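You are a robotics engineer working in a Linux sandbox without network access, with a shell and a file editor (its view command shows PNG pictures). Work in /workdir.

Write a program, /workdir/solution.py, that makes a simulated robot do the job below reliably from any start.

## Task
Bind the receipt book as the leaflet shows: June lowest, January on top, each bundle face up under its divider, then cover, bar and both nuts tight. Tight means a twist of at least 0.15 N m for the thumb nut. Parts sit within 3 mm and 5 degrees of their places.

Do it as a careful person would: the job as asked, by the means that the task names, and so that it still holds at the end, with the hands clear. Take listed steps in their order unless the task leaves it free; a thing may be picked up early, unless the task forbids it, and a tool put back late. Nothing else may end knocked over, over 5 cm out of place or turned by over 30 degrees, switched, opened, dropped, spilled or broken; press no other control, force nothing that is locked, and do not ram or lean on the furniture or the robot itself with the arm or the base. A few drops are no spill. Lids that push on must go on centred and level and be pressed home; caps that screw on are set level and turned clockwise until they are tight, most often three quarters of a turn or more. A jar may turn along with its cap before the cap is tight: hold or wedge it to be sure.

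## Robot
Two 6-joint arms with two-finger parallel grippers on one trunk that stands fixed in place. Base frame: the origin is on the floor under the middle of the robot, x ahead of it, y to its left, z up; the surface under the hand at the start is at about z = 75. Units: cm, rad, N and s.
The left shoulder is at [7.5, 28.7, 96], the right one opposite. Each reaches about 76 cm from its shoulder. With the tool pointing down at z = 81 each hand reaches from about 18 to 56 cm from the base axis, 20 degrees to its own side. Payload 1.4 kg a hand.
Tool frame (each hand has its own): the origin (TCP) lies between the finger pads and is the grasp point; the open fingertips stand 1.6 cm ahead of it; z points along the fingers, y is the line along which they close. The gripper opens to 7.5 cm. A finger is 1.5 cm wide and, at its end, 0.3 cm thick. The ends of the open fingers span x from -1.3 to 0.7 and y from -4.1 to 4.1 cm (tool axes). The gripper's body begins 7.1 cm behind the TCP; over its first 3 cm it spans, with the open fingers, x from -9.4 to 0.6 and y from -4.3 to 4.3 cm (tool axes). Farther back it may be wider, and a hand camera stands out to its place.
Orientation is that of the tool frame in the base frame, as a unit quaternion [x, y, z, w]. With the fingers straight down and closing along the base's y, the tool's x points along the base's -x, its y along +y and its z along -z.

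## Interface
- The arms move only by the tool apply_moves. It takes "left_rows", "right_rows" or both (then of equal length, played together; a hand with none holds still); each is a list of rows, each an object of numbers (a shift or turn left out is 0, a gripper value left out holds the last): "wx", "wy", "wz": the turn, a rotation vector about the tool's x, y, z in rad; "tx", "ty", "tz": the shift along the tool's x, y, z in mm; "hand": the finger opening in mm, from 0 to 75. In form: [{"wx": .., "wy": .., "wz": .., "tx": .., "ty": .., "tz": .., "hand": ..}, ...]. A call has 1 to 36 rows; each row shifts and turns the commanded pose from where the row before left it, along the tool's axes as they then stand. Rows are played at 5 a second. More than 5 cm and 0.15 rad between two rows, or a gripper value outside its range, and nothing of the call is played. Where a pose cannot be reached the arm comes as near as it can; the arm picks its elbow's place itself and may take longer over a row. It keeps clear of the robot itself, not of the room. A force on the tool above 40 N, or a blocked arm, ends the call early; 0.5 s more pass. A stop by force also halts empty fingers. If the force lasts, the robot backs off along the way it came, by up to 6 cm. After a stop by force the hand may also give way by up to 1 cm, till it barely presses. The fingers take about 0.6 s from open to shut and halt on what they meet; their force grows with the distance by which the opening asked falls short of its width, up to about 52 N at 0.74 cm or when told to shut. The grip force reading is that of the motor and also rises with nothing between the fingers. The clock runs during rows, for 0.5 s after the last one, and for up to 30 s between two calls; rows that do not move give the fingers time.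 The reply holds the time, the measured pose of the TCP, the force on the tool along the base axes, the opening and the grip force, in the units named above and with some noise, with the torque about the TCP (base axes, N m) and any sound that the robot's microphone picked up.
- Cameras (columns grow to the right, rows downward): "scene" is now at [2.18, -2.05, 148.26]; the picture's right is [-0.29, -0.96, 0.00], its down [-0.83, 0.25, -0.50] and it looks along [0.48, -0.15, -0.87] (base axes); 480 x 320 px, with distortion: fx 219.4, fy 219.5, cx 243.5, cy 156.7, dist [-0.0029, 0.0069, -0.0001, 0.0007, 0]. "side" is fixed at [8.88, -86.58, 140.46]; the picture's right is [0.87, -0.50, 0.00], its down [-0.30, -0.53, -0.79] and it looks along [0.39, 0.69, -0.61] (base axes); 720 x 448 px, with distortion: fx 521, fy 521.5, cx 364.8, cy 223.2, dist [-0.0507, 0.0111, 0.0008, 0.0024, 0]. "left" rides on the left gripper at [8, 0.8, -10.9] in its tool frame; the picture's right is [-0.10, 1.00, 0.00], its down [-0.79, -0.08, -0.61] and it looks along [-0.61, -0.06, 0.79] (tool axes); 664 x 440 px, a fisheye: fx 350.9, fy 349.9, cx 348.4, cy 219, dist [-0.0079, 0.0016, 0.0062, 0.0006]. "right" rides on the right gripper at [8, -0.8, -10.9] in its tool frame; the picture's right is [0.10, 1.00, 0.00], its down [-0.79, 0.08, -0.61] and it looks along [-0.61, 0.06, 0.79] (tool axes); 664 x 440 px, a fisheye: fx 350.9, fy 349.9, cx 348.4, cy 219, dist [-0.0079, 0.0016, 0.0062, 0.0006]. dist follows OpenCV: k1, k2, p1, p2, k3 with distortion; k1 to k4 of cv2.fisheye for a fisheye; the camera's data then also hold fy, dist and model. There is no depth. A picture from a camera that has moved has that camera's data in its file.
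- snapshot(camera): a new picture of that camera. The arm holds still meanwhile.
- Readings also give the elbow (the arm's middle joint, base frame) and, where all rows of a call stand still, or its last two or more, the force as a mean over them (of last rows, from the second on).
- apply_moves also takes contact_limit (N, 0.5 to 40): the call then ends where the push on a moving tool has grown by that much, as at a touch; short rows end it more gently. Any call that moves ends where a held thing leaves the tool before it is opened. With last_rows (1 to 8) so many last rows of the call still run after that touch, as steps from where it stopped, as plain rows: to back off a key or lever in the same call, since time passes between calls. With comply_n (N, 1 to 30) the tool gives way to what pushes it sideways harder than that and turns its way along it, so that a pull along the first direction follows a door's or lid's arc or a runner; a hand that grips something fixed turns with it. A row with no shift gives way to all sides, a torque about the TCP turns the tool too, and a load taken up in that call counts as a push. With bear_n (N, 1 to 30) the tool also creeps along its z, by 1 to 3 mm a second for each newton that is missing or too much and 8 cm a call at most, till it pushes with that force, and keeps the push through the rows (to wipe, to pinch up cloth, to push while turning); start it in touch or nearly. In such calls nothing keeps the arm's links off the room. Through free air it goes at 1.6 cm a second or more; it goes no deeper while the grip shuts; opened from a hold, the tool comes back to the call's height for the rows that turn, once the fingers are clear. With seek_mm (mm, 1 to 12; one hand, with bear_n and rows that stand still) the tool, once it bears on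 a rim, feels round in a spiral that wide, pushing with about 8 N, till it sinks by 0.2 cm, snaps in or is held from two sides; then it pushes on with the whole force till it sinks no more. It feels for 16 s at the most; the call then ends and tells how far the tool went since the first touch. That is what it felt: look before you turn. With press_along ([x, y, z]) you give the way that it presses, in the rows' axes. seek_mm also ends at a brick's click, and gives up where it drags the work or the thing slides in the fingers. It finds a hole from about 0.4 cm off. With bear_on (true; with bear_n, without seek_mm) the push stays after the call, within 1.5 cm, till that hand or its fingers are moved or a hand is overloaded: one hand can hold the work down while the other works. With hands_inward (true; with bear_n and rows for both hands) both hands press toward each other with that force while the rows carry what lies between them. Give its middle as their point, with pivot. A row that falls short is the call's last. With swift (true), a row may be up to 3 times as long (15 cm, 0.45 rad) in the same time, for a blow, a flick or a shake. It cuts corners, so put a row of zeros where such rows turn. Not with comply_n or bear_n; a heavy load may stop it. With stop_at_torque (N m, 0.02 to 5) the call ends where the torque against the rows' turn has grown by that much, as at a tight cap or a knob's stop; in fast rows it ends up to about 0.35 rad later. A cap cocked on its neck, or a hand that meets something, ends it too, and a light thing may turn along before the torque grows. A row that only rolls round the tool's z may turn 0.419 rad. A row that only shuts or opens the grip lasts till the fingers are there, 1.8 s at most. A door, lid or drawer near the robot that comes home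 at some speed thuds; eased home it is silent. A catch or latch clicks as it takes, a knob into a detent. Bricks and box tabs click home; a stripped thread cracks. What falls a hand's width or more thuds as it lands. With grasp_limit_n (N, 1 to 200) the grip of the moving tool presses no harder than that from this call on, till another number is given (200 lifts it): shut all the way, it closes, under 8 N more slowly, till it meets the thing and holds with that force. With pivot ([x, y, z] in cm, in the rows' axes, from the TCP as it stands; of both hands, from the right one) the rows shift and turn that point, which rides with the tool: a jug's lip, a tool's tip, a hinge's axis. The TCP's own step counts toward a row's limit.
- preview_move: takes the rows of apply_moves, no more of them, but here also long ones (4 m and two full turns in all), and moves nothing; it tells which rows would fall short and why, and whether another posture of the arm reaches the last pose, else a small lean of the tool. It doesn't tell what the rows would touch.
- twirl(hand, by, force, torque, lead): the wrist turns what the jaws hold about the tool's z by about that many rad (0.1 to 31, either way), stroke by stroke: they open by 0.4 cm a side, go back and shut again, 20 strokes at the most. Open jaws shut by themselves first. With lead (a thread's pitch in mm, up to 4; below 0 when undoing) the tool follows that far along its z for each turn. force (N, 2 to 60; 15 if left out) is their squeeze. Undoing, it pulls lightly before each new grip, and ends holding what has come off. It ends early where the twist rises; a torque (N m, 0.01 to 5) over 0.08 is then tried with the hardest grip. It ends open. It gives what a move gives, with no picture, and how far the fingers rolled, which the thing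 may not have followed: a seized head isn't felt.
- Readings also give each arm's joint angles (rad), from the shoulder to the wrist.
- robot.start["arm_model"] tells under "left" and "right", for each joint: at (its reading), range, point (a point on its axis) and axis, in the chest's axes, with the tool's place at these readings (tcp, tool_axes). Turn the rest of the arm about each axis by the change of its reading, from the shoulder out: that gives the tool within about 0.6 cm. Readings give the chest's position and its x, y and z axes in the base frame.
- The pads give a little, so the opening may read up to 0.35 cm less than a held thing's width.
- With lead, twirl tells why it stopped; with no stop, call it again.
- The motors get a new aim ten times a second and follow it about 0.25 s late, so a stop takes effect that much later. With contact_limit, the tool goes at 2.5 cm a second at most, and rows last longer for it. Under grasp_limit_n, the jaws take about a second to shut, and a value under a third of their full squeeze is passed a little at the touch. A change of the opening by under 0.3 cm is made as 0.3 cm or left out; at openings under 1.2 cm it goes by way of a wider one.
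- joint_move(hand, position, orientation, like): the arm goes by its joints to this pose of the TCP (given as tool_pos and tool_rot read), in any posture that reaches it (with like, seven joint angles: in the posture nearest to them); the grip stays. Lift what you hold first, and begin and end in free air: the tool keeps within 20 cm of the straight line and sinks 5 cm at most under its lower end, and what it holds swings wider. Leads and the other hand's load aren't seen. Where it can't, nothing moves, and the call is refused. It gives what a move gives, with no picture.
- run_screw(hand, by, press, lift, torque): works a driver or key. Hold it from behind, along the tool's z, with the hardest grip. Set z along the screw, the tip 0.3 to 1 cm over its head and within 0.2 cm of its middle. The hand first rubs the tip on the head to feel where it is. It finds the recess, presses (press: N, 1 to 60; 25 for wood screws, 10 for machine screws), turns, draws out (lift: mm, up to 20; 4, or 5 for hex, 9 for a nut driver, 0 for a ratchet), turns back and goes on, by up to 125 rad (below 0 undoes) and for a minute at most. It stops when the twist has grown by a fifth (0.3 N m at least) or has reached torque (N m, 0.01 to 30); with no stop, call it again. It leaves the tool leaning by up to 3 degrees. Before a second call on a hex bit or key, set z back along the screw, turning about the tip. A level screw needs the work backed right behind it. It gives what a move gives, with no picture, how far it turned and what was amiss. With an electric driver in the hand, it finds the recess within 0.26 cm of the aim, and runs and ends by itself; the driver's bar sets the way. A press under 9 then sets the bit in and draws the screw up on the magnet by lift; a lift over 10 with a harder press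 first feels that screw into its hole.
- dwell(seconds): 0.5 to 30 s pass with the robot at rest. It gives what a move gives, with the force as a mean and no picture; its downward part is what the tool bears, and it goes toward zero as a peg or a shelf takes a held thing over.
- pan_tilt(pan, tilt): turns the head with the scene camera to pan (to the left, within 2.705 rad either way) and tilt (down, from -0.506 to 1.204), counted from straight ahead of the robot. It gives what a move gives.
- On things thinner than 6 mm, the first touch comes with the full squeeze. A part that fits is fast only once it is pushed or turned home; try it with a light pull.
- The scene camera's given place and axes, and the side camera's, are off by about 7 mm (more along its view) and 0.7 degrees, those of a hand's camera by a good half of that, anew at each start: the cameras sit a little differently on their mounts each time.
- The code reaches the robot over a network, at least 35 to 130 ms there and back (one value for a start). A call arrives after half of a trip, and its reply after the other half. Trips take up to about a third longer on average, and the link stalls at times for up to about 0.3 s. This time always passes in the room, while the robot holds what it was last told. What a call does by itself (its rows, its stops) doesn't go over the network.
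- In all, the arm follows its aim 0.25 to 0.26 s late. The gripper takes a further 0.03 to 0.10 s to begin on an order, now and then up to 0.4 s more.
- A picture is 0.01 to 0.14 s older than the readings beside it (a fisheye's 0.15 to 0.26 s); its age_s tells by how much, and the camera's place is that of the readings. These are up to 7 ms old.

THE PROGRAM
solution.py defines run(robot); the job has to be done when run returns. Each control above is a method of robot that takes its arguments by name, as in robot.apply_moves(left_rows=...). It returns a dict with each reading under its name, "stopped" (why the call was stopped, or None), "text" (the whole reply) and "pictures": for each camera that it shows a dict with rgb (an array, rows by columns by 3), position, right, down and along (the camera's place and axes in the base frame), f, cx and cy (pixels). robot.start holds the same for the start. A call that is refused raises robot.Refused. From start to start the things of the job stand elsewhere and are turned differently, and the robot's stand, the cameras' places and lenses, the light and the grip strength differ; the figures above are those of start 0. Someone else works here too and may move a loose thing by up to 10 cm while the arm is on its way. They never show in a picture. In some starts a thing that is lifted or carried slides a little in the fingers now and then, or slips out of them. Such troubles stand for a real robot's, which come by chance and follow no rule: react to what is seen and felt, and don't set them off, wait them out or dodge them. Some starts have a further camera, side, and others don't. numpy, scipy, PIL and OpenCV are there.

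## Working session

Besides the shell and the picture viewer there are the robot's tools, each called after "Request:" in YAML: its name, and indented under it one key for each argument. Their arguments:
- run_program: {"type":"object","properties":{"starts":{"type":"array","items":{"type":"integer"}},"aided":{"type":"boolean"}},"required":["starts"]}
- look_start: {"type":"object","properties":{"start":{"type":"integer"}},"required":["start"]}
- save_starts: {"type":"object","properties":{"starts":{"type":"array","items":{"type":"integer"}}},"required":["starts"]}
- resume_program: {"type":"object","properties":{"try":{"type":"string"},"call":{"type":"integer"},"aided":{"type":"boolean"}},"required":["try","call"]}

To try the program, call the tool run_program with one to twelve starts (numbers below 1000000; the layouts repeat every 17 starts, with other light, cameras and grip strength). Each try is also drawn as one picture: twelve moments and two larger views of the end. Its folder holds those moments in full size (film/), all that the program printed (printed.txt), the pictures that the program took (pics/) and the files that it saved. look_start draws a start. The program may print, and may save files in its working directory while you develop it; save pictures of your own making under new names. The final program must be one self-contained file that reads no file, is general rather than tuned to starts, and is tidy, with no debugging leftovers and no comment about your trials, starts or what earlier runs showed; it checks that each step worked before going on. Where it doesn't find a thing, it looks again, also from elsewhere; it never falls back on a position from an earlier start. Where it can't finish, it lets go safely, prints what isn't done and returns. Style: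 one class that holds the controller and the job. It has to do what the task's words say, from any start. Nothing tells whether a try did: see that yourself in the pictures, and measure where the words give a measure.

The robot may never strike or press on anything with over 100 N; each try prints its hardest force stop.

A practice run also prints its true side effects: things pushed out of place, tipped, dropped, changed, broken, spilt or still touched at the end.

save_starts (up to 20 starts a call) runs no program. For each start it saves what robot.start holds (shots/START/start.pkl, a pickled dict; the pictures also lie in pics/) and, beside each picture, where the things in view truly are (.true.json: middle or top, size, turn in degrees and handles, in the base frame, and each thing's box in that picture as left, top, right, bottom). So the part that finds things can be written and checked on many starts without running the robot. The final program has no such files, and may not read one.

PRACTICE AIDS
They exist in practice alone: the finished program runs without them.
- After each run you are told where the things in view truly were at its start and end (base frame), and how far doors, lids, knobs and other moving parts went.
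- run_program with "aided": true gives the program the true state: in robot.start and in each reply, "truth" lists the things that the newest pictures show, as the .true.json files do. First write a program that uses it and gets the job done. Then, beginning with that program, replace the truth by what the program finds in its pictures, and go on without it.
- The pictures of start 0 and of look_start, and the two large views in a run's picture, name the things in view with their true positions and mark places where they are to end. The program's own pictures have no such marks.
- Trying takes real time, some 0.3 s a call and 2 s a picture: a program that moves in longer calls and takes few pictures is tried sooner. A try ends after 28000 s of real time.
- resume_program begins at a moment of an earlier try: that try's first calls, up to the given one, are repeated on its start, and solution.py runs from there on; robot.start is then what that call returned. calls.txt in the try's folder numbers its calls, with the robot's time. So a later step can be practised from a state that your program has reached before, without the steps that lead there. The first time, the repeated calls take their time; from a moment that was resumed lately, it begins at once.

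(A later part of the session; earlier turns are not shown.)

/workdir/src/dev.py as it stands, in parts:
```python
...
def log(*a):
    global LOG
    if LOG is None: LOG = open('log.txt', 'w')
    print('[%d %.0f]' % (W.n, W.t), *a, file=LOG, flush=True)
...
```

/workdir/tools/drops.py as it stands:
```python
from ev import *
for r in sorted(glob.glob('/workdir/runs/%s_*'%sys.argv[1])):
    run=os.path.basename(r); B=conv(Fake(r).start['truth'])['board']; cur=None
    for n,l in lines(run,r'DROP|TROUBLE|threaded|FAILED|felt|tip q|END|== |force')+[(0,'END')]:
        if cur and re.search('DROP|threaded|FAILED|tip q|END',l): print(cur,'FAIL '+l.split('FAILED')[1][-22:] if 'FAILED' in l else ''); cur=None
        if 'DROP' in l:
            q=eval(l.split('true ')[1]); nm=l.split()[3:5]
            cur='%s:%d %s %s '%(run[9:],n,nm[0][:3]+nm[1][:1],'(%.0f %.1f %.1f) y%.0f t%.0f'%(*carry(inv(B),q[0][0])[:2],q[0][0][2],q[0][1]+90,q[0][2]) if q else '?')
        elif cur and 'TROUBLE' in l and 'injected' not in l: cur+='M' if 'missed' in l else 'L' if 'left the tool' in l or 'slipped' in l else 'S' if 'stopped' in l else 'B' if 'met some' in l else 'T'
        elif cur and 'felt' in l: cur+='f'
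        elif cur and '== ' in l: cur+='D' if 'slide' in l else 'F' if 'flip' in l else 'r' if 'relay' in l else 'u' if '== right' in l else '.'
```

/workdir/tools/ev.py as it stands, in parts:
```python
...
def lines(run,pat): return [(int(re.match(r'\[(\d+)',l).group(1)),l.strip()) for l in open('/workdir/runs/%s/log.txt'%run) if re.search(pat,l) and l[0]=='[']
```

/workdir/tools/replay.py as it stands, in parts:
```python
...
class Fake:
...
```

Request:
run_program:
  starts: [0,1,2,3,5,7,8,43,11,13,16,46]
  aided: true

```text
start 0: the program ran to its end; ended at 1658 s after 548 calls; force stops 0; side effects: none; picture: runs/026_start0/film.png
truly, at the start (base frame, cm): posted back board middle [50.5, -12.0, 79.7], turned -90.0 degrees; purple receipt bundle middle [39.2, 9.9, 77.1], turned -93.0 degrees; purple divider middle [54.6, -33.3, 76.8], turned -90.0 degrees; blue receipt bundle middle [55.1, 0.7, 77.1], turned -93.0 degrees; blue divider middle [38.2, -24.9, 76.8], turned -90.0 degrees; green receipt bundle middle [39.6, 18.3, 77.1], turned -93.0 degrees; green divider middle [54.6, -41.7, 76.8], turned -90.0 degrees; yellow receipt bundle middle [56.0, 17.4, 77.1], turned -93.0 degrees; yellow divider middle [38.2, -41.7, 76.8], turned -90.0 degrees; orange receipt bundle middle [38.8, 1.5, 77.1], turned -93.0 degrees; orange divider middle [54.6, -24.9, 76.8], turned -90.0 degrees; pink receipt bundle middle [55.5, 9.1, 77.1], turned -93.0 degrees; pink divider middle [38.2, -33.3, 76.8], turned -90.0 degrees; book cover middle [55.2, -50.1, 76.9], turned -90.0 degrees; press bar middle [38.8, -50.1, 76.9], turned -90.0 degrees; thumb nut middle [43.2, 26.5, 76.6], turned -93.0 degrees
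truly, at the end (base frame, cm): posted back board middle [50.5, -12.0, 79.7], turned -90.0 degrees; purple receipt bundle middle [53.0, -20.0, 76.0], turned -90.0 degrees; purple divider middle [50.4, -12.0, 75.9], turned -89.0 degrees; blue receipt bundle middle [42.4, -18.5, 76.4], turned -88.0 degrees; blue divider middle [38.3, -20.9, 77.8], turned 91.0 degrees; green receipt bundle middle [39.6, 18.3, 77.1], turned -93.0 degrees; green divider middle [54.6, -41.7, 76.8], turned -90.0 degrees; yellow receipt bundle middle [56.0, 17.4, 77.1], turned -93.0 degrees; yellow divider middle [38.2, -41.7, 76.8], turned -90.0 degrees; orange receipt bundle middle [38.8, 1.5, 77.1], turned -93.0 degrees; orange divider middle [58.3, -20.6, 76.7], turned 95.0 degrees; pink receipt bundle middle [55.5, 9.1, 77.1], turned -93.0 degrees; pink divider middle [38.2, -33.3, 76.8], turned -90.0 degrees; book cover middle [55.2, -50.1, 76.9], turned -90.0 degrees; press bar middle [38.8, -50.1, 76.9], turned -90.0 degrees; thumb nut middle [43.2, 26.5, 76.6], turned -93.0 degrees
Starting over with the June bundle: injected.
Starting over with the June bundle: injected.
Starting over with the June divider: injected.
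Starting over with the June divider: the fingers missed the June divider.
Starting over with the June divider: the fingers missed the June divider.
Starting over with the May bundle: injected.
Starting over with the May bundle: injected.
SystemError: watchdog

start 1: the program ran to its end; ended at 1655 s after 706 calls; force stops 0; side effects: none; picture: runs/026_start1/film.png
truly, at the start (base frame, cm): posted back board middle [50.5, -17.0, 79.7], turned -90.0 degrees; purple receipt bundle middle [37.7, 3.6, 77.1], turned -91.0 degrees; purple divider middle [54.6, -38.3, 76.8], turned -90.0 degrees; blue receipt bundle middle [53.9, -5.1, 77.1], turned -91.0 degrees; blue divider middle [38.2, -29.9, 76.8], turned -90.0 degrees; green receipt bundle middle [37.8, 12.0, 77.1], turned -91.0 degrees; green divider middle [54.6, -46.7, 76.8], turned -90.0 degrees; yellow receipt bundle middle [54.2, 11.7, 77.1], turned -91.0 degrees; yellow divider middle [38.2, -46.7, 76.8], turned -90.0 degrees; orange receipt bundle middle [37.5, -4.8, 77.1], turned -91.0 degrees; orange divider middle [54.6, -29.9, 76.8], turned -90.0 degrees; pink receipt bundle middle [54.1, 3.3, 77.1], turned -91.0 degrees; pink divider middle [38.2, -38.3, 76.8], turned -90.0 degrees; book cover middle [55.2, -55.1, 76.9], turned -90.0 degrees; press bar middle [38.8, -55.1, 76.9], turned -90.0 degrees; thumb nut middle [41.2, 20.3, 76.6], turned -91.0 degrees
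truly, at the end (base frame, cm): posted back board middle [49.9, -20.5, 79.7], turned -91.0 degrees; purple receipt bundle middle [50.4, -20.4, 76.2], turned -90.0 degrees; purple divider middle [49.9, -20.4, 76.8], turned -90.0 degrees; blue receipt bundle middle [50.4, -20.4, 77.3], turned -91.0 degrees; blue divider middle [47.7, -14.1, 75.5], turned 98.0 degrees; green receipt bundle middle [37.8, 12.1, 77.1], turned -91.0 degrees; green divider middle [54.6, -46.7, 76.8], turned -90.0 degrees; yellow receipt bundle middle [54.2, 11.8, 77.1], turned -91.0 degrees; yellow divider middle [38.2, -46.7, 76.8], turned -90.0 degrees; orange receipt bundle middle [37.5, -4.7, 77.1], turned -91.0 degrees; orange divider middle [54.6, -30.0, 76.8], turned -89.0 degrees; pink receipt bundle middle [54.0, 3.4, 77.1], turned -91.0 degrees; pink divider middle [38.2, -39.7, 76.8], turned -98.0 degrees; book cover middle [55.2, -55.1, 76.9], turned -90.0 degrees; press bar middle [38.6, -55.0, 76.9], turned -90.0 degrees; thumb nut middle [41.2, 20.4, 76.6], turned -91.0 degrees
Starting over with the June bundle: injected.
Starting over with the June divider: injected.
Starting over with the bar: injected.
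Starting over with the bar: injected.
Starting over with the May bundle: injected.
Starting over with the May bundle: injected.
Starting over with the May divider: injected.
SystemError: watchdog

start 2: the program ran to its end; ended at 1469 s after 1015 calls; force stops 0; side effects: none; picture: runs/026_start2/film.png
truly, at the start (base frame, cm): posted back board middle [40.5, -7.0, 79.7], turned -90.0 degrees; purple receipt bundle middle [28.0, 13.9, 77.1], turned -90.0 degrees; purple divider middle [44.6, -28.3, 76.8], turned -90.0 degrees; blue receipt bundle middle [44.4, 5.4, 77.1], turned -90.0 degrees; blue divider middle [28.2, -19.9, 76.8], turned -90.0 degrees; green receipt bundle middle [28.0, 22.3, 77.1], turned -90.0 degrees; green divider middle [44.6, -36.7, 76.8], turned -90.0 degrees; yellow receipt bundle middle [44.4, 22.2, 77.1], turned -90.0 degrees; yellow divider middle [28.2, -36.7, 76.8], turned -90.0 degrees; orange receipt bundle middle [28.0, 5.5, 77.1], turned -90.0 degrees; orange divider middle [44.6, -19.9, 76.8], turned -90.0 degrees; pink receipt bundle middle [44.4, 13.8, 77.1], turned -90.0 degrees; pink divider middle [28.2, -28.3, 76.8], turned -90.0 degrees; book cover middle [45.2, -45.1, 76.9], turned -90.0 degrees; press bar middle [28.8, -45.1, 76.9], turned -90.0 degrees; thumb nut middle [31.3, 30.7, 76.6], turned -90.0 degrees
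truly, at the end (base frame, cm): posted back board middle [41.8, -15.5, 81.0], turned -17.0 degrees; purple receipt bundle middle [42.1, -15.6, 77.5], turned -16.0 degrees; purple divider middle [41.9, -16.1, 78.2], turned -16.0 degrees; blue receipt bundle middle [44.2, 5.5, 77.1], turned -90.0 degrees; blue divider middle [27.5, 13.7, 76.8], turned -90.0 degrees; green receipt bundle middle [28.0, 22.5, 77.1], turned -90.0 degrees; green divider middle [44.9, -37.0, 76.8], turned -89.0 degrees; yellow receipt bundle middle [44.4, 22.4, 77.1], turned -90.0 degrees; yellow divider middle [28.5, -37.2, 76.8], turned -89.0 degrees; orange receipt bundle middle [27.8, 5.5, 77.1], turned -86.0 degrees; orange divider middle [46.4, -21.5, 76.8], turned -76.0 degrees; pink receipt bundle middle [44.4, 14.0, 77.1], turned -90.0 degrees; pink divider middle [28.3, -28.9, 76.8], turned -90.0 degrees; book cover middle [45.6, -45.4, 76.9], turned -89.0 degrees; press bar middle [29.2, -45.6, 76.9], turned -89.0 degrees; thumb nut middle [31.3, 31.0, 76.6], turned -90.0 degrees
Starting over with the June bundle: injected.
Starting over with the June divider: injected.
Starting over with the June divider: injected.
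Starting over with the June divider: the fingers missed the June divider.
Starting over with the May bundle: injected.
Starting over with the May bundle: the book is not as it was left.
Starting over with the May bundle: the book is not as it was left.
Starting over with the May bundle: the book is not as it was left.
Starting over with the May bundle: the book is not as it was left.
Starting over with the May bundle: the book is not as it was left.
Starting over with the May bundle: the book is not as it was left.
Starting over with the May bundle: the book is not as it was left.
Starting over with the May bundle: the book is not as it was left.
Starting over with the May divider: the right hand was stopped: stopped in row 10 (right hand): the held thing left the tool; the commanded pose is now the measured one.
Starting over with the May divider: the book is not as it was left.
Starting over with the May divider: the book is not as it was left.
Starting over with the May divider: the book is not as it was left.
Starting over with the May divider: the book is not as it was left.
Starting over with the May divider: the book is not as it was left.
Starting over with the May divider: the book is not as it was left.
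Starting over with the May divider: the book is not as it was left.
Starting over with the May divider: the book is not as it was left.
Starting over with the bar: the book is not as it was left.
Starting over with the bar: the book is not as it was left.
Starting over with the bar: the book is not as it was left.
Starting over with the bar: the book is not as it was left.
Starting over with the bar: the book is not as it was left.
Starting over with the bar: the book is not as it was left.
Starting over with the bar: the book is not as it was left.
Starting over with the bar: the book is not as it was left.
Starting over with the bar: the book is not as it was left.

start 3: the program ran to its end; ended at 1663 s after 557 calls; force stops 0; side effects: none; picture: runs/026_start3/film.png
truly, at the start (base frame, cm): posted back board middle [45.5, -7.0, 79.7], turned -90.0 degrees; purple receipt bundle middle [33.8, 14.3, 77.1], turned -90.0 degrees; purple divider middle [49.6, -28.3, 76.8], turned -90.0 degrees; blue receipt bundle middle [50.2, 5.9, 77.1], turned -90.0 degrees; blue divider middle [33.2, -19.9, 76.8], turned -90.0 degrees; green receipt bundle middle [33.8, 22.7, 77.1], turned -90.0 degrees; green divider middle [49.6, -36.7, 76.8], turned -90.0 degrees; yellow receipt bundle middle [50.2, 22.7, 77.1], turned -90.0 degrees; yellow divider middle [33.2, -36.7, 76.8], turned -90.0 degrees; orange receipt bundle middle [33.8, 5.9, 77.1], turned -90.0 degrees; orange divider middle [49.6, -19.9, 76.8], turned -90.0 degrees; pink receipt bundle middle [50.2, 14.3, 77.1], turned -90.0 degrees; pink divider middle [33.2, -28.3, 76.8], turned -90.0 degrees; book cover middle [50.2, -45.1, 76.9], turned -90.0 degrees; press bar middle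 [33.8, -45.1, 76.9], turned -90.0 degrees; thumb nut middle [37.0, 31.1, 76.6], turned -90.0 degrees
truly, at the end (base frame, cm): posted back board middle [45.4, -7.6, 79.7], turned -87.0 degrees; purple receipt bundle middle [46.0, -7.5, 76.2], turned -87.0 degrees; purple divider middle [49.6, -28.3, 76.8], turned -90.0 degrees; blue receipt bundle middle [50.2, 5.9, 77.1], turned -90.0 degrees; blue divider middle [33.2, -19.9, 76.8], turned -90.0 degrees; green receipt bundle middle [33.8, 22.7, 77.1], turned -90.0 degrees; green divider middle [49.6, -36.7, 76.8], turned -90.0 degrees; yellow receipt bundle middle [50.2, 22.7, 77.1], turned -90.0 degrees; yellow divider middle [33.2, -36.7, 76.8], turned -90.0 degrees; orange receipt bundle middle [33.8, 5.9, 77.1], turned -90.0 degrees; orange divider middle [49.6, -19.9, 76.8], turned -90.0 degrees; pink receipt bundle middle [50.2, 14.3, 77.1], turned -90.0 degrees; pink divider middle [33.2, -28.3, 76.8], turned -90.0 degrees; book cover middle [50.2, -45.1, 76.9], turned -90.0 degrees; press bar middle [38.3, -14.0, 75.2], turned -81.0 degrees; thumb nut middle [37.0, 31.1, 76.6], turned -90.0 degrees
Starting over with the June bundle: injected.
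Starting over with the June bundle: injected.
Starting over with the bar: injected.
Starting over with the bar: injected.
SystemError: watchdog

start 5: the program ran to its end; ended at 1652 s after 834 calls; force stops 0; side effects: none; picture: runs/026_start5/film.png
truly, at the start (base frame, cm): posted back board middle [45.5, -17.0, 79.7], turned -90.0 degrees; purple receipt bundle middle [33.4, 4.1, 77.1], turned -90.0 degrees; purple divider middle [49.6, -38.3, 76.8], turned -90.0 degrees; blue receipt bundle middle [49.8, -4.4, 77.1], turned -90.0 degrees; blue divider middle [33.2, -29.9, 76.8], turned -90.0 degrees; green receipt bundle middle [33.4, 12.5, 77.1], turned -90.0 degrees; green divider middle [49.6, -46.7, 76.8], turned -90.0 degrees; yellow receipt bundle middle [49.8, 12.4, 77.1], turned -90.0 degrees; yellow divider middle [33.2, -46.7, 76.8], turned -90.0 degrees; orange receipt bundle middle [33.4, -4.3, 77.1], turned -90.0 degrees; orange divider middle [49.6, -29.9, 76.8], turned -90.0 degrees; pink receipt bundle middle [49.8, 4.0, 77.1], turned -90.0 degrees; pink divider middle [33.2, -38.3, 76.8], turned -90.0 degrees; book cover middle [50.2, -55.1, 76.9], turned -90.0 degrees; press bar middle [33.8, -55.1, 76.9], turned -90.0 degrees; thumb nut middle [36.6, 20.8, 76.6], turned -90.0 degrees
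truly, at the end (base frame, cm): posted back board middle [45.5, -17.1, 79.7], turned -89.0 degrees; purple receipt bundle middle [46.1, -17.0, 76.2], turned -89.0 degrees; purple divider middle [45.5, -17.0, 76.8], turned -89.0 degrees; blue receipt bundle middle [46.1, -17.0, 77.3], turned -89.0 degrees; blue divider middle [45.5, -17.0, 77.9], turned -89.0 degrees; green receipt bundle middle [46.1, -17.0, 78.4], turned -89.0 degrees; green divider middle [45.4, -17.1, 79.0], turned -89.0 degrees; yellow receipt bundle middle [39.9, -9.8, 76.7], turned 96.0 degrees; yellow divider middle [33.2, -46.7, 76.8], turned -90.0 degrees; orange receipt bundle middle [33.4, -4.3, 77.1], turned -89.0 degrees; orange divider middle [49.7, -29.3, 76.8], turned -87.0 degrees; pink receipt bundle middle [49.8, 4.0, 77.1], turned -90.0 degrees; pink divider middle [33.2, -38.3, 76.8], turned -90.0 degrees; book cover middle [50.2, -55.1, 76.9], turned -90.0 degrees; press bar middle [33.8, -55.2, 76.9], turned -90.0 degrees; thumb nut middle [36.6, 20.8, 76.6], turned -90.0 degrees
Starting over with the June bundle: injected.
Starting over with the June divider: injected.
Starting over with the bar: injected.
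Starting over with the bar: injected.
Starting over with the May bundle: injected.
Starting over with the May divider: injected.
Starting over with the April bundle: injected.
Starting over with the April divider: injected.
Starting over with the March bundle: injected.
SystemError: watchdog

start 7: the program ran to its end; ended at 794 s after 256 calls; force stops 0; side effects: book back is still touched; book bundle purple is still touched; picture: runs/026_start7/film.png
truly, at the start (base frame, cm): posted back board middle [35.5, -2.0, 79.7], turned -90.0 degrees; purple receipt bundle middle [23.6, 18.7, 77.1], turned -90.0 degrees; purple divider middle [39.6, -23.3, 76.8], turned -90.0 degrees; blue receipt bundle middle [39.9, 10.2, 77.1], turned -90.0 degrees; blue divider middle [23.2, -14.9, 76.8], turned -90.0 degrees; green receipt bundle middle [23.6, 27.1, 77.1], turned -90.0 degrees; green divider middle [39.6, -31.7, 76.8], turned -90.0 degrees; yellow receipt bundle middle [40.0, 27.0, 77.1], turned -90.0 degrees; yellow divider middle [23.2, -31.7, 76.8], turned -90.0 degrees; orange receipt bundle middle [23.5, 10.3, 77.1], turned -90.0 degrees; orange divider middle [39.6, -14.9, 76.8], turned -90.0 degrees; pink receipt bundle middle [40.0, 18.6, 77.1], turned -90.0 degrees; pink divider middle [23.2, -23.3, 76.8], turned -90.0 degrees; book cover middle [40.2, -40.1, 76.9], turned -90.0 degrees; press bar middle [23.8, -40.1, 76.9], turned -90.0 degrees; thumb nut middle [26.9, 35.5, 76.6], turned -90.0 degrees
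truly, at the end (base frame, cm): posted back board middle [26.0, 2.8, 79.7], turned -90.0 degrees; purple receipt bundle middle [22.5, 1.1, 81.4], turned -91.0 degrees; purple divider middle [39.6, -23.3, 76.8], turned -90.0 degrees; blue receipt bundle middle [39.9, 10.2, 77.1], turned -90.0 degrees; blue divider middle [23.2, -14.9, 76.8], turned -90.0 degrees; green receipt bundle middle [23.6, 27.1, 77.1], turned -90.0 degrees; green divider middle [39.6, -31.7, 76.8], turned -90.0 degrees; yellow receipt bundle middle [40.0, 27.0, 77.1], turned -90.0 degrees; yellow divider middle [23.2, -31.7, 76.8], turned -90.0 degrees; orange receipt bundle middle [23.5, 10.3, 77.1], turned -90.0 degrees; orange divider middle [39.6, -14.9, 76.8], turned -90.0 degrees; pink receipt bundle middle [40.0, 18.6, 77.1], turned -90.0 degrees; pink divider middle [23.2, -23.3, 76.8], turned -90.0 degrees; book cover middle [40.2, -40.1, 76.9], turned -90.0 degrees; press bar middle [23.8, -40.1, 76.9], turned -90.0 degrees; thumb nut middle [26.8, 35.5, 76.6], turned -90.0 degrees
Starting over with the June bundle: injected.
Starting over with the June bundle: the left hand met something.
RuntimeError: the left hand met something

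start 8: the program ran to its end; ended at 1471 s after 738 calls; force stops 0; side effects: none; picture: runs/026_start8/film.png
truly, at the start (base frame, cm): posted back board middle [40.5, 3.0, 79.7], turned -90.0 degrees; purple receipt bundle middle [28.2, 25.7, 77.1], turned -95.0 degrees; purple divider middle [44.6, -18.3, 76.8], turned -90.0 degrees; blue receipt bundle middle [43.8, 15.9, 77.1], turned -95.0 degrees; blue divider middle [28.2, -9.9, 76.8], turned -90.0 degrees; green receipt bundle middle [28.9, 34.1, 77.1], turned -95.0 degrees; green divider middle [44.6, -26.7, 76.8], turned -90.0 degrees; yellow receipt bundle middle [45.3, 32.6, 77.1], turned -95.0 degrees; yellow divider middle [28.2, -26.7, 76.8], turned -90.0 degrees; orange receipt bundle middle [27.4, 17.3, 77.1], turned -95.0 degrees; orange divider middle [44.6, -9.9, 76.8], turned -90.0 degrees; pink receipt bundle middle [44.5, 24.2, 77.1], turned -95.0 degrees; pink divider middle [28.2, -18.3, 76.8], turned -90.0 degrees; book cover middle [45.2, -35.1, 76.9], turned -90.0 degrees; press bar middle [28.8, -35.1, 76.9], turned -90.0 degrees; thumb nut middle [32.9, 42.2, 76.6], turned -95.0 degrees
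truly, at the end (base frame, cm): posted back board middle [38.2, -1.0, 80.1], turned -126.0 degrees; purple receipt bundle middle [43.0, 4.3, 75.4], turned -136.0 degrees; purple divider middle [44.5, -18.7, 76.8], turned -88.0 degrees; blue receipt bundle middle [24.7, 6.3, 75.4], turned -126.0 degrees; blue divider middle [28.2, -10.0, 76.8], turned -90.0 degrees; green receipt bundle middle [28.9, 34.3, 77.1], turned -94.0 degrees; green divider middle [44.6, -27.0, 76.8], turned -88.0 degrees; yellow receipt bundle middle [45.3, 32.9, 77.1], turned -95.0 degrees; yellow divider middle [28.2, -26.8, 76.8], turned -90.0 degrees; orange receipt bundle middle [27.7, 17.5, 77.1], turned -94.0 degrees; orange divider middle [42.4, -22.6, 77.0], turned -18.0 degrees; pink receipt bundle middle [44.6, 24.5, 77.1], turned -95.0 degrees; pink divider middle [28.2, -18.4, 76.8], turned -90.0 degrees; book cover middle [45.2, -35.2, 76.9], turned -90.0 degrees; press bar middle [28.8, -35.2, 76.9], turned -90.0 degrees; thumb nut middle [32.8, 42.4, 76.6], turned -94.0 degrees
Starting over with the June bundle: injected.
Starting over with the June bundle: injected.
Starting over with the June divider: the book is not as it was left.
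Starting over with the May bundle: injected.
Starting over with the May bundle: the book is not as it was left.
Starting over with the May bundle: the May bundle did not go onto the posts.
Starting over with the May bundle: the May bundle did not go onto the posts.
Starting over with the May bundle: the book is not as it was left.
Starting over with the May bundle: the book is not as it was left.
Starting over with the May bundle: the book is not as it was left.
Starting over with the May bundle: the book is not as it was left.
Starting over with the May bundle: the book is not as it was left.

start 43: the program ran to its end; ended at 1422 s after 559 calls; force stops 0; side effects: book bundle purple on the floor; picture: runs/026_start43/film.png
truly, at the start (base frame, cm): posted back board middle [40.5, -2.0, 79.7], turned -90.0 degrees; purple receipt bundle middle [28.4, 18.5, 77.1], turned -91.0 degrees; purple divider middle [44.6, -23.3, 76.8], turned -90.0 degrees; blue receipt bundle middle [44.7, 9.7, 77.1], turned -91.0 degrees; blue divider middle [28.2, -14.9, 76.8], turned -90.0 degrees; green receipt bundle middle [28.6, 26.8, 77.1], turned -91.0 degrees; green divider middle [44.6, -31.7, 76.8], turned -90.0 degrees; yellow receipt bundle middle [45.0, 26.5, 77.1], turned -91.0 degrees; yellow divider middle [28.2, -31.7, 76.8], turned -90.0 degrees; orange receipt bundle middle [28.3, 10.1, 77.1], turned -91.0 degrees; orange divider middle [44.6, -14.9, 76.8], turned -90.0 degrees; pink receipt bundle middle [44.8, 18.1, 77.1], turned -91.0 degrees; pink divider middle [28.2, -23.3, 76.8], turned -90.0 degrees; book cover middle [45.2, -40.1, 76.9], turned -90.0 degrees; press bar middle [28.8, -40.1, 76.9], turned -90.0 degrees;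 thumb nut middle [32.0, 35.2, 76.6], turned -91.0 degrees
truly, at the end (base frame, cm): posted back board middle [40.4, -2.2, 79.7], turned -88.0 degrees; purple receipt bundle middle [35.6, -16.2, 0.4], turned 55.0 degrees; purple divider middle [40.4, -2.3, 75.9], turned -87.0 degrees; blue receipt bundle middle [41.0, -2.3, 76.4], turned -87.0 degrees; blue divider middle [40.4, -2.2, 77.0], turned -88.0 degrees; green receipt bundle middle [28.3, 27.0, 77.1], turned -92.0 degrees; green divider middle [44.6, -31.7, 76.8], turned -90.0 degrees; yellow receipt bundle middle [44.7, 26.4, 77.1], turned -92.0 degrees; yellow divider middle [28.2, -31.7, 76.8], turned -90.0 degrees; orange receipt bundle middle [24.0, 11.0, 77.1], turned -104.0 degrees; orange divider middle [44.6, -14.9, 76.8], turned -90.0 degrees; pink receipt bundle middle [44.4, 18.0, 77.1], turned -92.0 degrees; pink divider middle [28.2, -23.3, 76.8], turned -90.0 degrees; book cover middle [45.2, -40.1, 76.9], turned -90.0 degrees; press bar middle [28.8, -40.1, 76.9], turned -90.0 degrees; thumb nut middle [31.8, 35.3, 76.6], turned -92.0 degrees
Starting over with the June bundle: injected.
Starting over with the June divider: injected.
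Starting over with the May bundle: injected.
Starting over with the May bundle: injected.
Starting over with the May divider: injected.
Starting over with the May divider: injected.

start 11: the program ran to its end; ended at 1463 s after 532 calls; force stops 0; side effects: none; picture: runs/026_start11/film.png
truly, at the start (base frame, cm): posted back board middle [40.5, -12.0, 79.7], turned -90.0 degrees; purple receipt bundle middle [28.8, 9.3, 77.1], turned -90.0 degrees; purple divider middle [44.6, -33.3, 76.8], turned -90.0 degrees; blue receipt bundle middle [45.2, 0.9, 77.1], turned -90.0 degrees; blue divider middle [28.2, -24.9, 76.8], turned -90.0 degrees; green receipt bundle middle [28.8, 17.7, 77.1], turned -90.0 degrees; green divider middle [44.6, -41.7, 76.8], turned -90.0 degrees; yellow receipt bundle middle [45.2, 17.7, 77.1], turned -90.0 degrees; yellow divider middle [28.2, -41.7, 76.8], turned -90.0 degrees; orange receipt bundle middle [28.8, 0.9, 77.1], turned -90.0 degrees; orange divider middle [44.6, -24.9, 76.8], turned -90.0 degrees; pink receipt bundle middle [45.2, 9.3, 77.1], turned -90.0 degrees; pink divider middle [28.2, -33.3, 76.8], turned -90.0 degrees; book cover middle [45.2, -50.1, 76.9], turned -90.0 degrees; press bar middle [28.8, -50.1, 76.9], turned -90.0 degrees; thumb nut middle [32.0, 26.1, 76.6], turned -90.0 degrees
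truly, at the end (base frame, cm): posted back board middle [40.3, -12.5, 79.7], turned -88.0 degrees; purple receipt bundle middle [40.8, -12.4, 76.2], turned -88.0 degrees; purple divider middle [39.0, -17.7, 76.0], turned 92.0 degrees; blue receipt bundle middle [40.8, -12.4, 77.3], turned -88.0 degrees; blue divider middle [28.2, -24.9, 76.8], turned -90.0 degrees; green receipt bundle middle [28.8, 17.7, 77.1], turned -90.0 degrees; green divider middle [44.6, -41.7, 76.8], turned -90.0 degrees; yellow receipt bundle middle [45.2, 17.7, 77.1], turned -90.0 degrees; yellow divider middle [28.2, -41.7, 76.8], turned -90.0 degrees; orange receipt bundle middle [28.2, 2.3, 77.1], turned -74.0 degrees; orange divider middle [44.6, -24.9, 76.8], turned -90.0 degrees; pink receipt bundle middle [45.2, 9.3, 77.1], turned -90.0 degrees; pink divider middle [28.2, -33.3, 76.8], turned -90.0 degrees; book cover middle [45.2, -50.1, 76.9], turned -90.0 degrees; press bar middle [28.8, -50.1, 76.9], turned -90.0 degrees; thumb nut middle [32.0, 26.1, 76.6], turned -90.0 degrees
Starting over with the June bundle: injected.
Starting over with the June divider: injected.
Starting over with the June divider: the right hand was stopped: stopped in row 9 (right hand): the held thing left the tool; the commanded pose is now the measured one.
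Starting over with the May bundle: injected.
Starting over with the May bundle: injected.

start 13: the program ran to its end; ended at 1662 s after 734 calls; force stops 0; side effects: none; picture: runs/026_start13/film.png
truly, at the start (base frame, cm): posted back board middle [45.5, -2.0, 79.7], turned -90.0 degrees; purple receipt bundle middle [34.9, 19.3, 77.1], turned -91.0 degrees; purple divider middle [49.6, -23.3, 76.8], turned -90.0 degrees; blue receipt bundle middle [51.2, 10.7, 77.1], turned -91.0 degrees; blue divider middle [33.2, -14.9, 76.8], turned -90.0 degrees; green receipt bundle middle [35.0, 27.7, 77.1], turned -91.0 degrees; green divider middle [49.6, -31.7, 76.8], turned -90.0 degrees; yellow receipt bundle middle [51.4, 27.5, 77.1], turned -91.0 degrees; yellow divider middle [33.2, -31.7, 76.8], turned -90.0 degrees; orange receipt bundle middle [34.8, 10.9, 77.1], turned -91.0 degrees; orange divider middle [49.6, -14.9, 76.8], turned -90.0 degrees; pink receipt bundle middle [51.3, 19.1, 77.1], turned -91.0 degrees; pink divider middle [33.2, -23.3, 76.8], turned -90.0 degrees; book cover middle [50.2, -40.1, 76.9], turned -90.0 degrees; press bar middle [33.8, -40.1, 76.9], turned -90.0 degrees; thumb nut middle [57.3, 35.3, 76.6], turned 128.0 degrees
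truly, at the end (base frame, cm): posted back board middle [45.7, -3.6, 79.7], turned -80.0 degrees; purple receipt bundle middle [46.1, -3.6, 76.2], turned -80.0 degrees; purple divider middle [49.6, -23.3, 76.8], turned -90.0 degrees; blue receipt bundle middle [51.2, 10.7, 77.1], turned -91.0 degrees; blue divider middle [29.8, -15.4, 76.8], turned -82.0 degrees; green receipt bundle middle [35.0, 27.7, 77.1], turned -91.0 degrees; green divider middle [49.6, -31.7, 76.8], turned -90.0 degrees; yellow receipt bundle middle [51.4, 27.5, 77.1], turned -91.0 degrees; yellow divider middle [33.2, -31.8, 76.8], turned -90.0 degrees; orange receipt bundle middle [34.8, 10.9, 77.1], turned -91.0 degrees; orange divider middle [49.5, -14.9, 76.8], turned -90.0 degrees; pink receipt bundle middle [51.3, 19.1, 77.1], turned -91.0 degrees; pink divider middle [33.2, -23.4, 76.8], turned -90.0 degrees; book cover middle [50.2, -40.1, 76.9], turned -90.0 degrees; press bar middle [28.9, -4.6, 75.2], turned -99.0 degrees; thumb nut middle [57.4, 35.3, 76.6], turned 128.0 degrees
Starting over with the June bundle: injected.
Starting over with the bar: injected.
Starting over with the bar: the bar could not be taken.
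Starting over with the bar: the bar could not be taken.
SystemError: watchdog

start 16: the program ran to its end; ended at 1660 s after 503 calls; force stops 0; side effects: none; picture: runs/026_start16/film.png
truly, at the start (base frame, cm): posted back board middle [45.5, 3.0, 79.7], turned -90.0 degrees; purple receipt bundle middle [33.5, 23.4, 77.1], turned -88.0 degrees; purple divider middle [49.6, -18.3, 76.8], turned -90.0 degrees; blue receipt bundle middle [50.2, 15.6, 77.1], turned -88.0 degrees; blue divider middle [33.2, -9.9, 76.8], turned -90.0 degrees; green receipt bundle middle [33.2, 31.8, 77.1], turned -88.0 degrees; green divider middle [49.6, -26.7, 76.8], turned -90.0 degrees; yellow receipt bundle middle [49.6, 32.4, 77.1], turned -88.0 degrees; yellow divider middle [33.2, -26.7, 76.8], turned -90.0 degrees; orange receipt bundle middle [33.8, 15.0, 77.1], turned -88.0 degrees; orange divider middle [49.6, -9.9, 76.8], turned -90.0 degrees; pink receipt bundle middle [49.9, 24.0, 77.1], turned -88.0 degrees; pink divider middle [33.2, -18.3, 76.8], turned -90.0 degrees; book cover middle [50.2, -35.1, 76.9], turned -90.0 degrees; press bar middle [33.8, -35.1, 76.9], turned -90.0 degrees; thumb nut middle [36.0, 40.3, 76.6], turned -88.0 degrees
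truly, at the end (base frame, cm): posted back board middle [45.5, 3.0, 79.7], turned -90.0 degrees; purple receipt bundle middle [44.5, 9.9, 76.7], turned 92.0 degrees; purple divider middle [27.6, -0.4, 75.1], turned -105.0 degrees; blue receipt bundle middle [50.2, 15.7, 77.1], turned -88.0 degrees; blue divider middle [33.0, -10.0, 76.8], turned -89.0 degrees; green receipt bundle middle [33.2, 31.8, 77.1], turned -88.0 degrees; green divider middle [49.5, -26.8, 76.8], turned -90.0 degrees; yellow receipt bundle middle [49.6, 32.4, 77.1], turned -88.0 degrees; yellow divider middle [33.1, -26.9, 76.8], turned -90.0 degrees; orange receipt bundle middle [33.8, 15.0, 77.1], turned -88.0 degrees; orange divider middle [49.4, -10.0, 76.8], turned -90.0 degrees; pink receipt bundle middle [49.9, 24.0, 77.1], turned -88.0 degrees; pink divider middle [33.1, -18.5, 76.8], turned -90.0 degrees; book cover middle [50.1, -35.2, 76.9], turned -90.0 degrees; press bar middle [43.1, -2.5, 75.2], turned -92.0 degrees; thumb nut middle [36.0, 40.3, 76.6], turned -88.0 degrees
Starting over with the June bundle: injected.
Starting over with the June divider: injected.
Starting over with the June divider: the June divider is not on both posts.
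Starting over with the bar: injected.
Starting over with the bar: injected.
SystemError: watchdog

start 46: the program ran to its end; ended at 1497 s after 560 calls; force stops 0; side effects: none; picture: runs/026_start46/film.png
truly, at the start (base frame, cm): posted back board middle [45.5, -7.0, 79.7], turned -90.0 degrees; purple receipt bundle middle [34.4, 13.9, 77.1], turned -86.0 degrees; purple divider middle [49.6, -28.3, 76.8], turned -90.0 degrees; blue receipt bundle middle [51.4, 6.8, 77.1], turned -86.0 degrees; blue divider middle [33.2, -19.9, 76.8], turned -90.0 degrees; green receipt bundle middle [33.7, 22.3, 77.1], turned -86.0 degrees; green divider middle [49.6, -36.7, 76.8], turned -90.0 degrees; yellow receipt bundle middle [50.1, 23.6, 77.1], turned -86.0 degrees; yellow divider middle [33.2, -36.7, 76.8], turned -90.0 degrees; orange receipt bundle middle [35.0, 5.6, 77.1], turned -86.0 degrees; orange divider middle [49.6, -19.9, 76.8], turned -90.0 degrees; pink receipt bundle middle [50.7, 15.2, 77.1], turned -86.0 degrees; pink divider middle [33.2, -28.3, 76.8], turned -90.0 degrees; book cover middle [50.2, -45.1, 76.9], turned -90.0 degrees; press bar middle [33.8, -45.1, 76.9], turned -90.0 degrees; thumb nut middle [56.4, 31.5, 76.6], turned 101.0 degrees
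truly, at the end (base frame, cm): posted back board middle [45.5, -7.0, 79.7], turned -90.0 degrees; purple receipt bundle middle [46.1, -7.0, 76.2], turned -90.0 degrees; purple divider middle [45.5, -7.0, 76.8], turned -89.0 degrees; blue receipt bundle middle [37.5, -5.4, 80.2], turned -84.0 degrees; blue divider middle [33.2, -19.9, 76.8], turned -90.0 degrees; green receipt bundle middle [33.7, 22.3, 77.1], turned -86.0 degrees; green divider middle [49.6, -36.7, 76.8], turned -90.0 degrees; yellow receipt bundle middle [50.1, 23.6, 77.1], turned -86.0 degrees; yellow divider middle [33.2, -36.7, 76.8], turned -90.0 degrees; orange receipt bundle middle [35.0, 5.7, 77.1], turned -87.0 degrees; orange divider middle [49.6, -19.9, 76.8], turned -90.0 degrees; pink receipt bundle middle [50.7, 15.2, 77.1], turned -86.0 degrees; pink divider middle [33.2, -28.3, 76.8], turned -90.0 degrees; book cover middle [50.2, -45.1, 76.9], turned -90.0 degrees; press bar middle [33.8, -45.1, 76.9], turned -90.0 degrees; thumb nut middle [56.4, 31.5, 76.6], turned 101.0 degrees
Starting over with the June bundle: injected.
Starting over with the June bundle: the right hand was stopped: stopped in row 5 (right hand): the held thing left the tool; the commanded pose is now the measured one.
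Starting over with the June bundle: the right hand was stopped: stopped in row 5 (right hand): the held thing left the tool; the commanded pose is now the measured one.
Starting over with the June bundle: the right hand was stopped: stopped in row 5 (right hand): the held thing left the tool; the commanded pose is now the measured one.
Starting over with the June divider: injected.
Starting over with the June divider: the right hand was stopped: stopped in row 5 (right hand): the held thing left the tool; the commanded pose is now the measured one.
Starting over with the May bundle: injected.
```

```bash
cd /workdir/tools; python drops.py 026 | cut -c1-110
```

```text
0:75 Junb (-8 8.1 76.8) y-3 t29 r. 
0:122 Junb (1 -7.3 76.0) y1 t10  FAIL e bundle was not found
0:289 Jund (2 -8.8 77.0) y3 t10 rMrMDr. 
0:443 Mayb (-8 6.5 75.9) y6 t7 r. 
0:487 Mayb (-9 -6.5 76.4) y2 t12 rr 
1:75 Junb (-3 6.3 75.9) y-1 t10 Dr. 
1:184 Jund (-1 -13.7 77.0) y1 t0 rf. 
1:282 bar0 (-8 -17.4 76.0) y-2 t0 DDDDDD. 
1:408 bar0 (-2 -17.3 76.0) y-3 t0 D.. 
1:471 Mayb (2 3.4 75.4) y-1 t0 D. 
1:511 Mayb (-8 6.2 75.9) y-1 t9 r. 
1:587 Mayd (-3 2.9 75.5) y188 t173  
11:75 Junb (-7 4.7 76.0) y7 t11 rr.f 
11:164 Jund (-4 -6.6 75.5) y2 t8 DD.L FAIL  divider was not found
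11:397 Mayb (0 7.0 75.9) y2 t9 Dr. 
11:459 Mayb (-8 13.8 78.0) y4 t0 rf. 
13:74 Junb (-6 7.3 76.7) y-1 t28 D.. 
13:156 bar0 (-2 -8.0 75.2) y0 t0 D.DDDDDDDDDDDDDDTDDDDDDDDDDDDDDDDTDD 
16:74 Junb (-2 6.9 76.7) y182 t153  FAIL e bundle was not found
16:252 Jund (-5 -6.4 75.9) y4 t0 . 
16:341 bar0 (2 -8.5 75.8) y1 t21 Dr. 
16:405 bar0 (-3 -5.5 75.2) y-2 t0 rr 
2:75 Junb (-4 4.9 76.0) y0 t10 DrrD. 
2:171 Jund (-9 -4.3 76.2) y0 t23 r.DD. 
2:272 Jund (-1 -6.6 75.5) y-2 t8 DrrM. 
2:374 Mayb (-2 6.3 76.7) y1 t26 Dr.T.T.T.T.T.T.T.T FAIL ld not be put in place
3:75 Junb (-2 6.4 75.9) y2 t8 Dr. 
3:140 Junb (-6 5.5 75.4) y5 t0 Dr. 
3:261 bar0 (-9 -5.9 75.2) y-11 t0 rr. 
3:314 bar0 (-8 -7.0 75.2) y9 t0 rrrrr 
43:74 Junb (-4 6.6 76.8) y179 t151  FAIL e bundle was not found
43:248 Jund (-5 -5.6 75.9) y6 t0 . 
43:314 Mayb (-9 5.1 76.8) y0 t10 . 
43:340 Mayb (-2 5.8 76.8) y0 t10 Dr. 
43:433 Mayd (-6 10.5 77.7) y-2 t7 r. 
43:477 Mayd (-0 7.8 76.0) y-1 t19 Dr. 
46:75 Junb (-0 5.0 76.0) y0 t10 Dr..Lr..Lr.Lrr. 
46:258 Jund (-6 -6.4 75.9) y-4 t0 rDr.L. 
46:409 Mayb (-9 1.6 80.2) y6 t48  FAIL y bundle was not found
5:75 Junb (-5 6.4 75.9) y-1 t9 Dr. 
5:172 Jund (-1 -5.8 76.0) y-1 t18 DD. 
5:272 bar0 (-6 -4.8 75.2) y174 t180 r. 
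5:319 bar0 (-8 -6.3 75.2) y7 t0 .. 
5:365 Mayb (-7 5.0 76.5) y5 t21 r. 
5:441 Mayd (-6 -7.8 76.1) y10 t21 r. 
5:545 Aprb (-7 5.8 76.2) y6 t0 rr. 
5:630 Aprd (0 -6.6 75.6) y3 t8 DD. 
5:749 Marb (-6 7.2 76.7) y186 t152  
7:74 Junb (-8 6.7 76.7) y0 t27 DD....B FAIL eft hand met something
8:74 Junb (2 7.0 75.9) y-5 t9 DD. 
8:132 Junb (2 1.3 75.4) y-46 t0  FAIL bundle is out of reach
8:312 Mayb (2 3.5 76.3) y-37 t0 .T..T.Tr.T.T.T.T.T FAIL ld not be put in place
```

```bash
cd /workdir/tools; cat > z9.py <<'E'
from ev import *
for r in sorted(glob.glob('/workdir/runs/%s_*'%sys.argv[1])):
    run=os.path.basename(r); F=Fake(r); last=None; ln=0; c=0
    L=lines(run,r'== |DROP|TROUBLE')
    for k in sorted(F.files):
        q=[q for q in F.rec[k][2].get('truth',[]) if 'board' in q['name']]
        if not q: continue
        now=np.r_[q[0]['centre'],q[0]['yaw']/5]
        if last is not None and norm(now-last)>.75 and c<3:
            c+=1; print(run,ln,k+1,'book moved',(now-last)*[1,1,1,5],'|',[l[:130] for n,l in L if n<=k+1][-2 if 'TROUBLE inj' in [l for n,l in L if n<=k+1][-1] else -1])
        last,ln=now,k+1
E
python z9.py 026; cat > show.sh <<'E'
#!/bin/bash
awk -v a=$2 -v b=$3 '{n=substr($1,2)+0} n>=a && n<=b' /workdir/runs/$1/log.txt | grep -E 'DROP|TROUBLE|==|searched|inspect|slid|shut|threaded|felt|FAILED| is \[|NOT' | grep -v '! apply' | cut -c1-${4:-130}
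E
chmod +x show.sh; ./show.sh 026_start7 74 260
```

```text
026_start1 83 101 book moved [-0.6 -3.4  0.  -2. ] | [101 171] == June bundle right lean 32 relay
026_start11 405 420 book moved [-0.2 -0.6  0.   3. ] | [420 1284] == May bundle right lean 4 relay
026_start13 82 96 book moved [ 0.2 -1.6  0.  10. ] | [96 161] == June bundle left lean 20
026_start2 383 398 book moved [ 1.1 -8.5  1.3 71. ] | [398 720] == May bundle left lean 0 relay
026_start3 85 100 book moved [-0.1 -0.6  0.   3. ] | [100 180] == June bundle right lean 20 relay
026_start8 120 132 book moved [ -2.3  -3.8   0.4 -36. ] | [132 250] DROP June bundle 0 hand [ 1.    6.87 11.38] true [([43.0, 4.3, 75.4], -136.0, 0)]
[74 112] DROP June bundle 0 hand [-8.63  9.37 11.18] true [([27.9, 4.7, 76.7], -90.0, 27)]
[74 112] TROUBLE injected
[79 117]    searched June bundle 280.4,44.9,770.9mm 27.2,-0.2,-0.5deg
[79 117]      is [([27.9, 4.7, 76.7], -90.0, 27)]
[82 135]    inspect True 1.1,-0.7,0.9mm -0.7,-0.3,-0.1deg
[82 135] == slide June bundle left 12 from [-8.06  6.44  1.4 ] [-0.19 -0.3  -0.94] [-9.39  0.    0.  ]
[91 155]    slid [-5.19 -0.52  0.22] [5.7 1.9 5.7]
[96 161]    searched June bundle 208.6,42.5,763.2mm 6.0,-0.0,-0.5deg
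[96 161]      is [([20.8, 4.2, 75.9], -90.0, 9)]
[99 180]    inspect True 1.0,-0.3,-0.5mm 0.7,0.3,-0.0deg
[99 180] == slide June bundle left 14 from [-15.25   6.32   0.54] [ 0.1  0.  -1. ] [-2.21 -4.35 -0.37]
[108 198]    slid [-2.13 -2.82 -0.23] [0.7 2.8 7.2]
[141 339]    searched June bundle 400.9,100.8,776.8mm 1.8,-0.2,-0.9deg
[141 339]      is [([19.2, 1.8, 75.4], -92.0, 0)]
[141 339] == June bundle left lean 12 
[151 368]    inspect False 0.0,0.0,0.0mm -0.0,0.0,0.0deg
[224 729]    searched June bundle 191.3,12.3,768.7mm -3.0,0.3,-1.7deg
[224 729]      is [([19.2, 1.8, 75.4], -92.0, 0)]
[224 729] == June bundle left lean 12 
[228 749]    inspect True 1.0,6.8,-9.4mm 3.0,-0.2,0.1deg
[228 749] == June bundle left lean 8 
[231 752]    inspect True 0.0,0.7,0.0mm 0.0,0.0,-0.0deg
[234 754]    inspect True 0.0,-0.4,1.5mm 0.0,0.0,-0.2deg
[234 754] == June bundle left lean 8 
[237 756]    inspect True 0.0,-0.4,-1.5mm 0.0,0.0,0.1deg
[244 767]    shut 5.74 16.5
[250 779] TROUBLE the left hand met something
[253 788] FAILED June bundle the left hand met something
```

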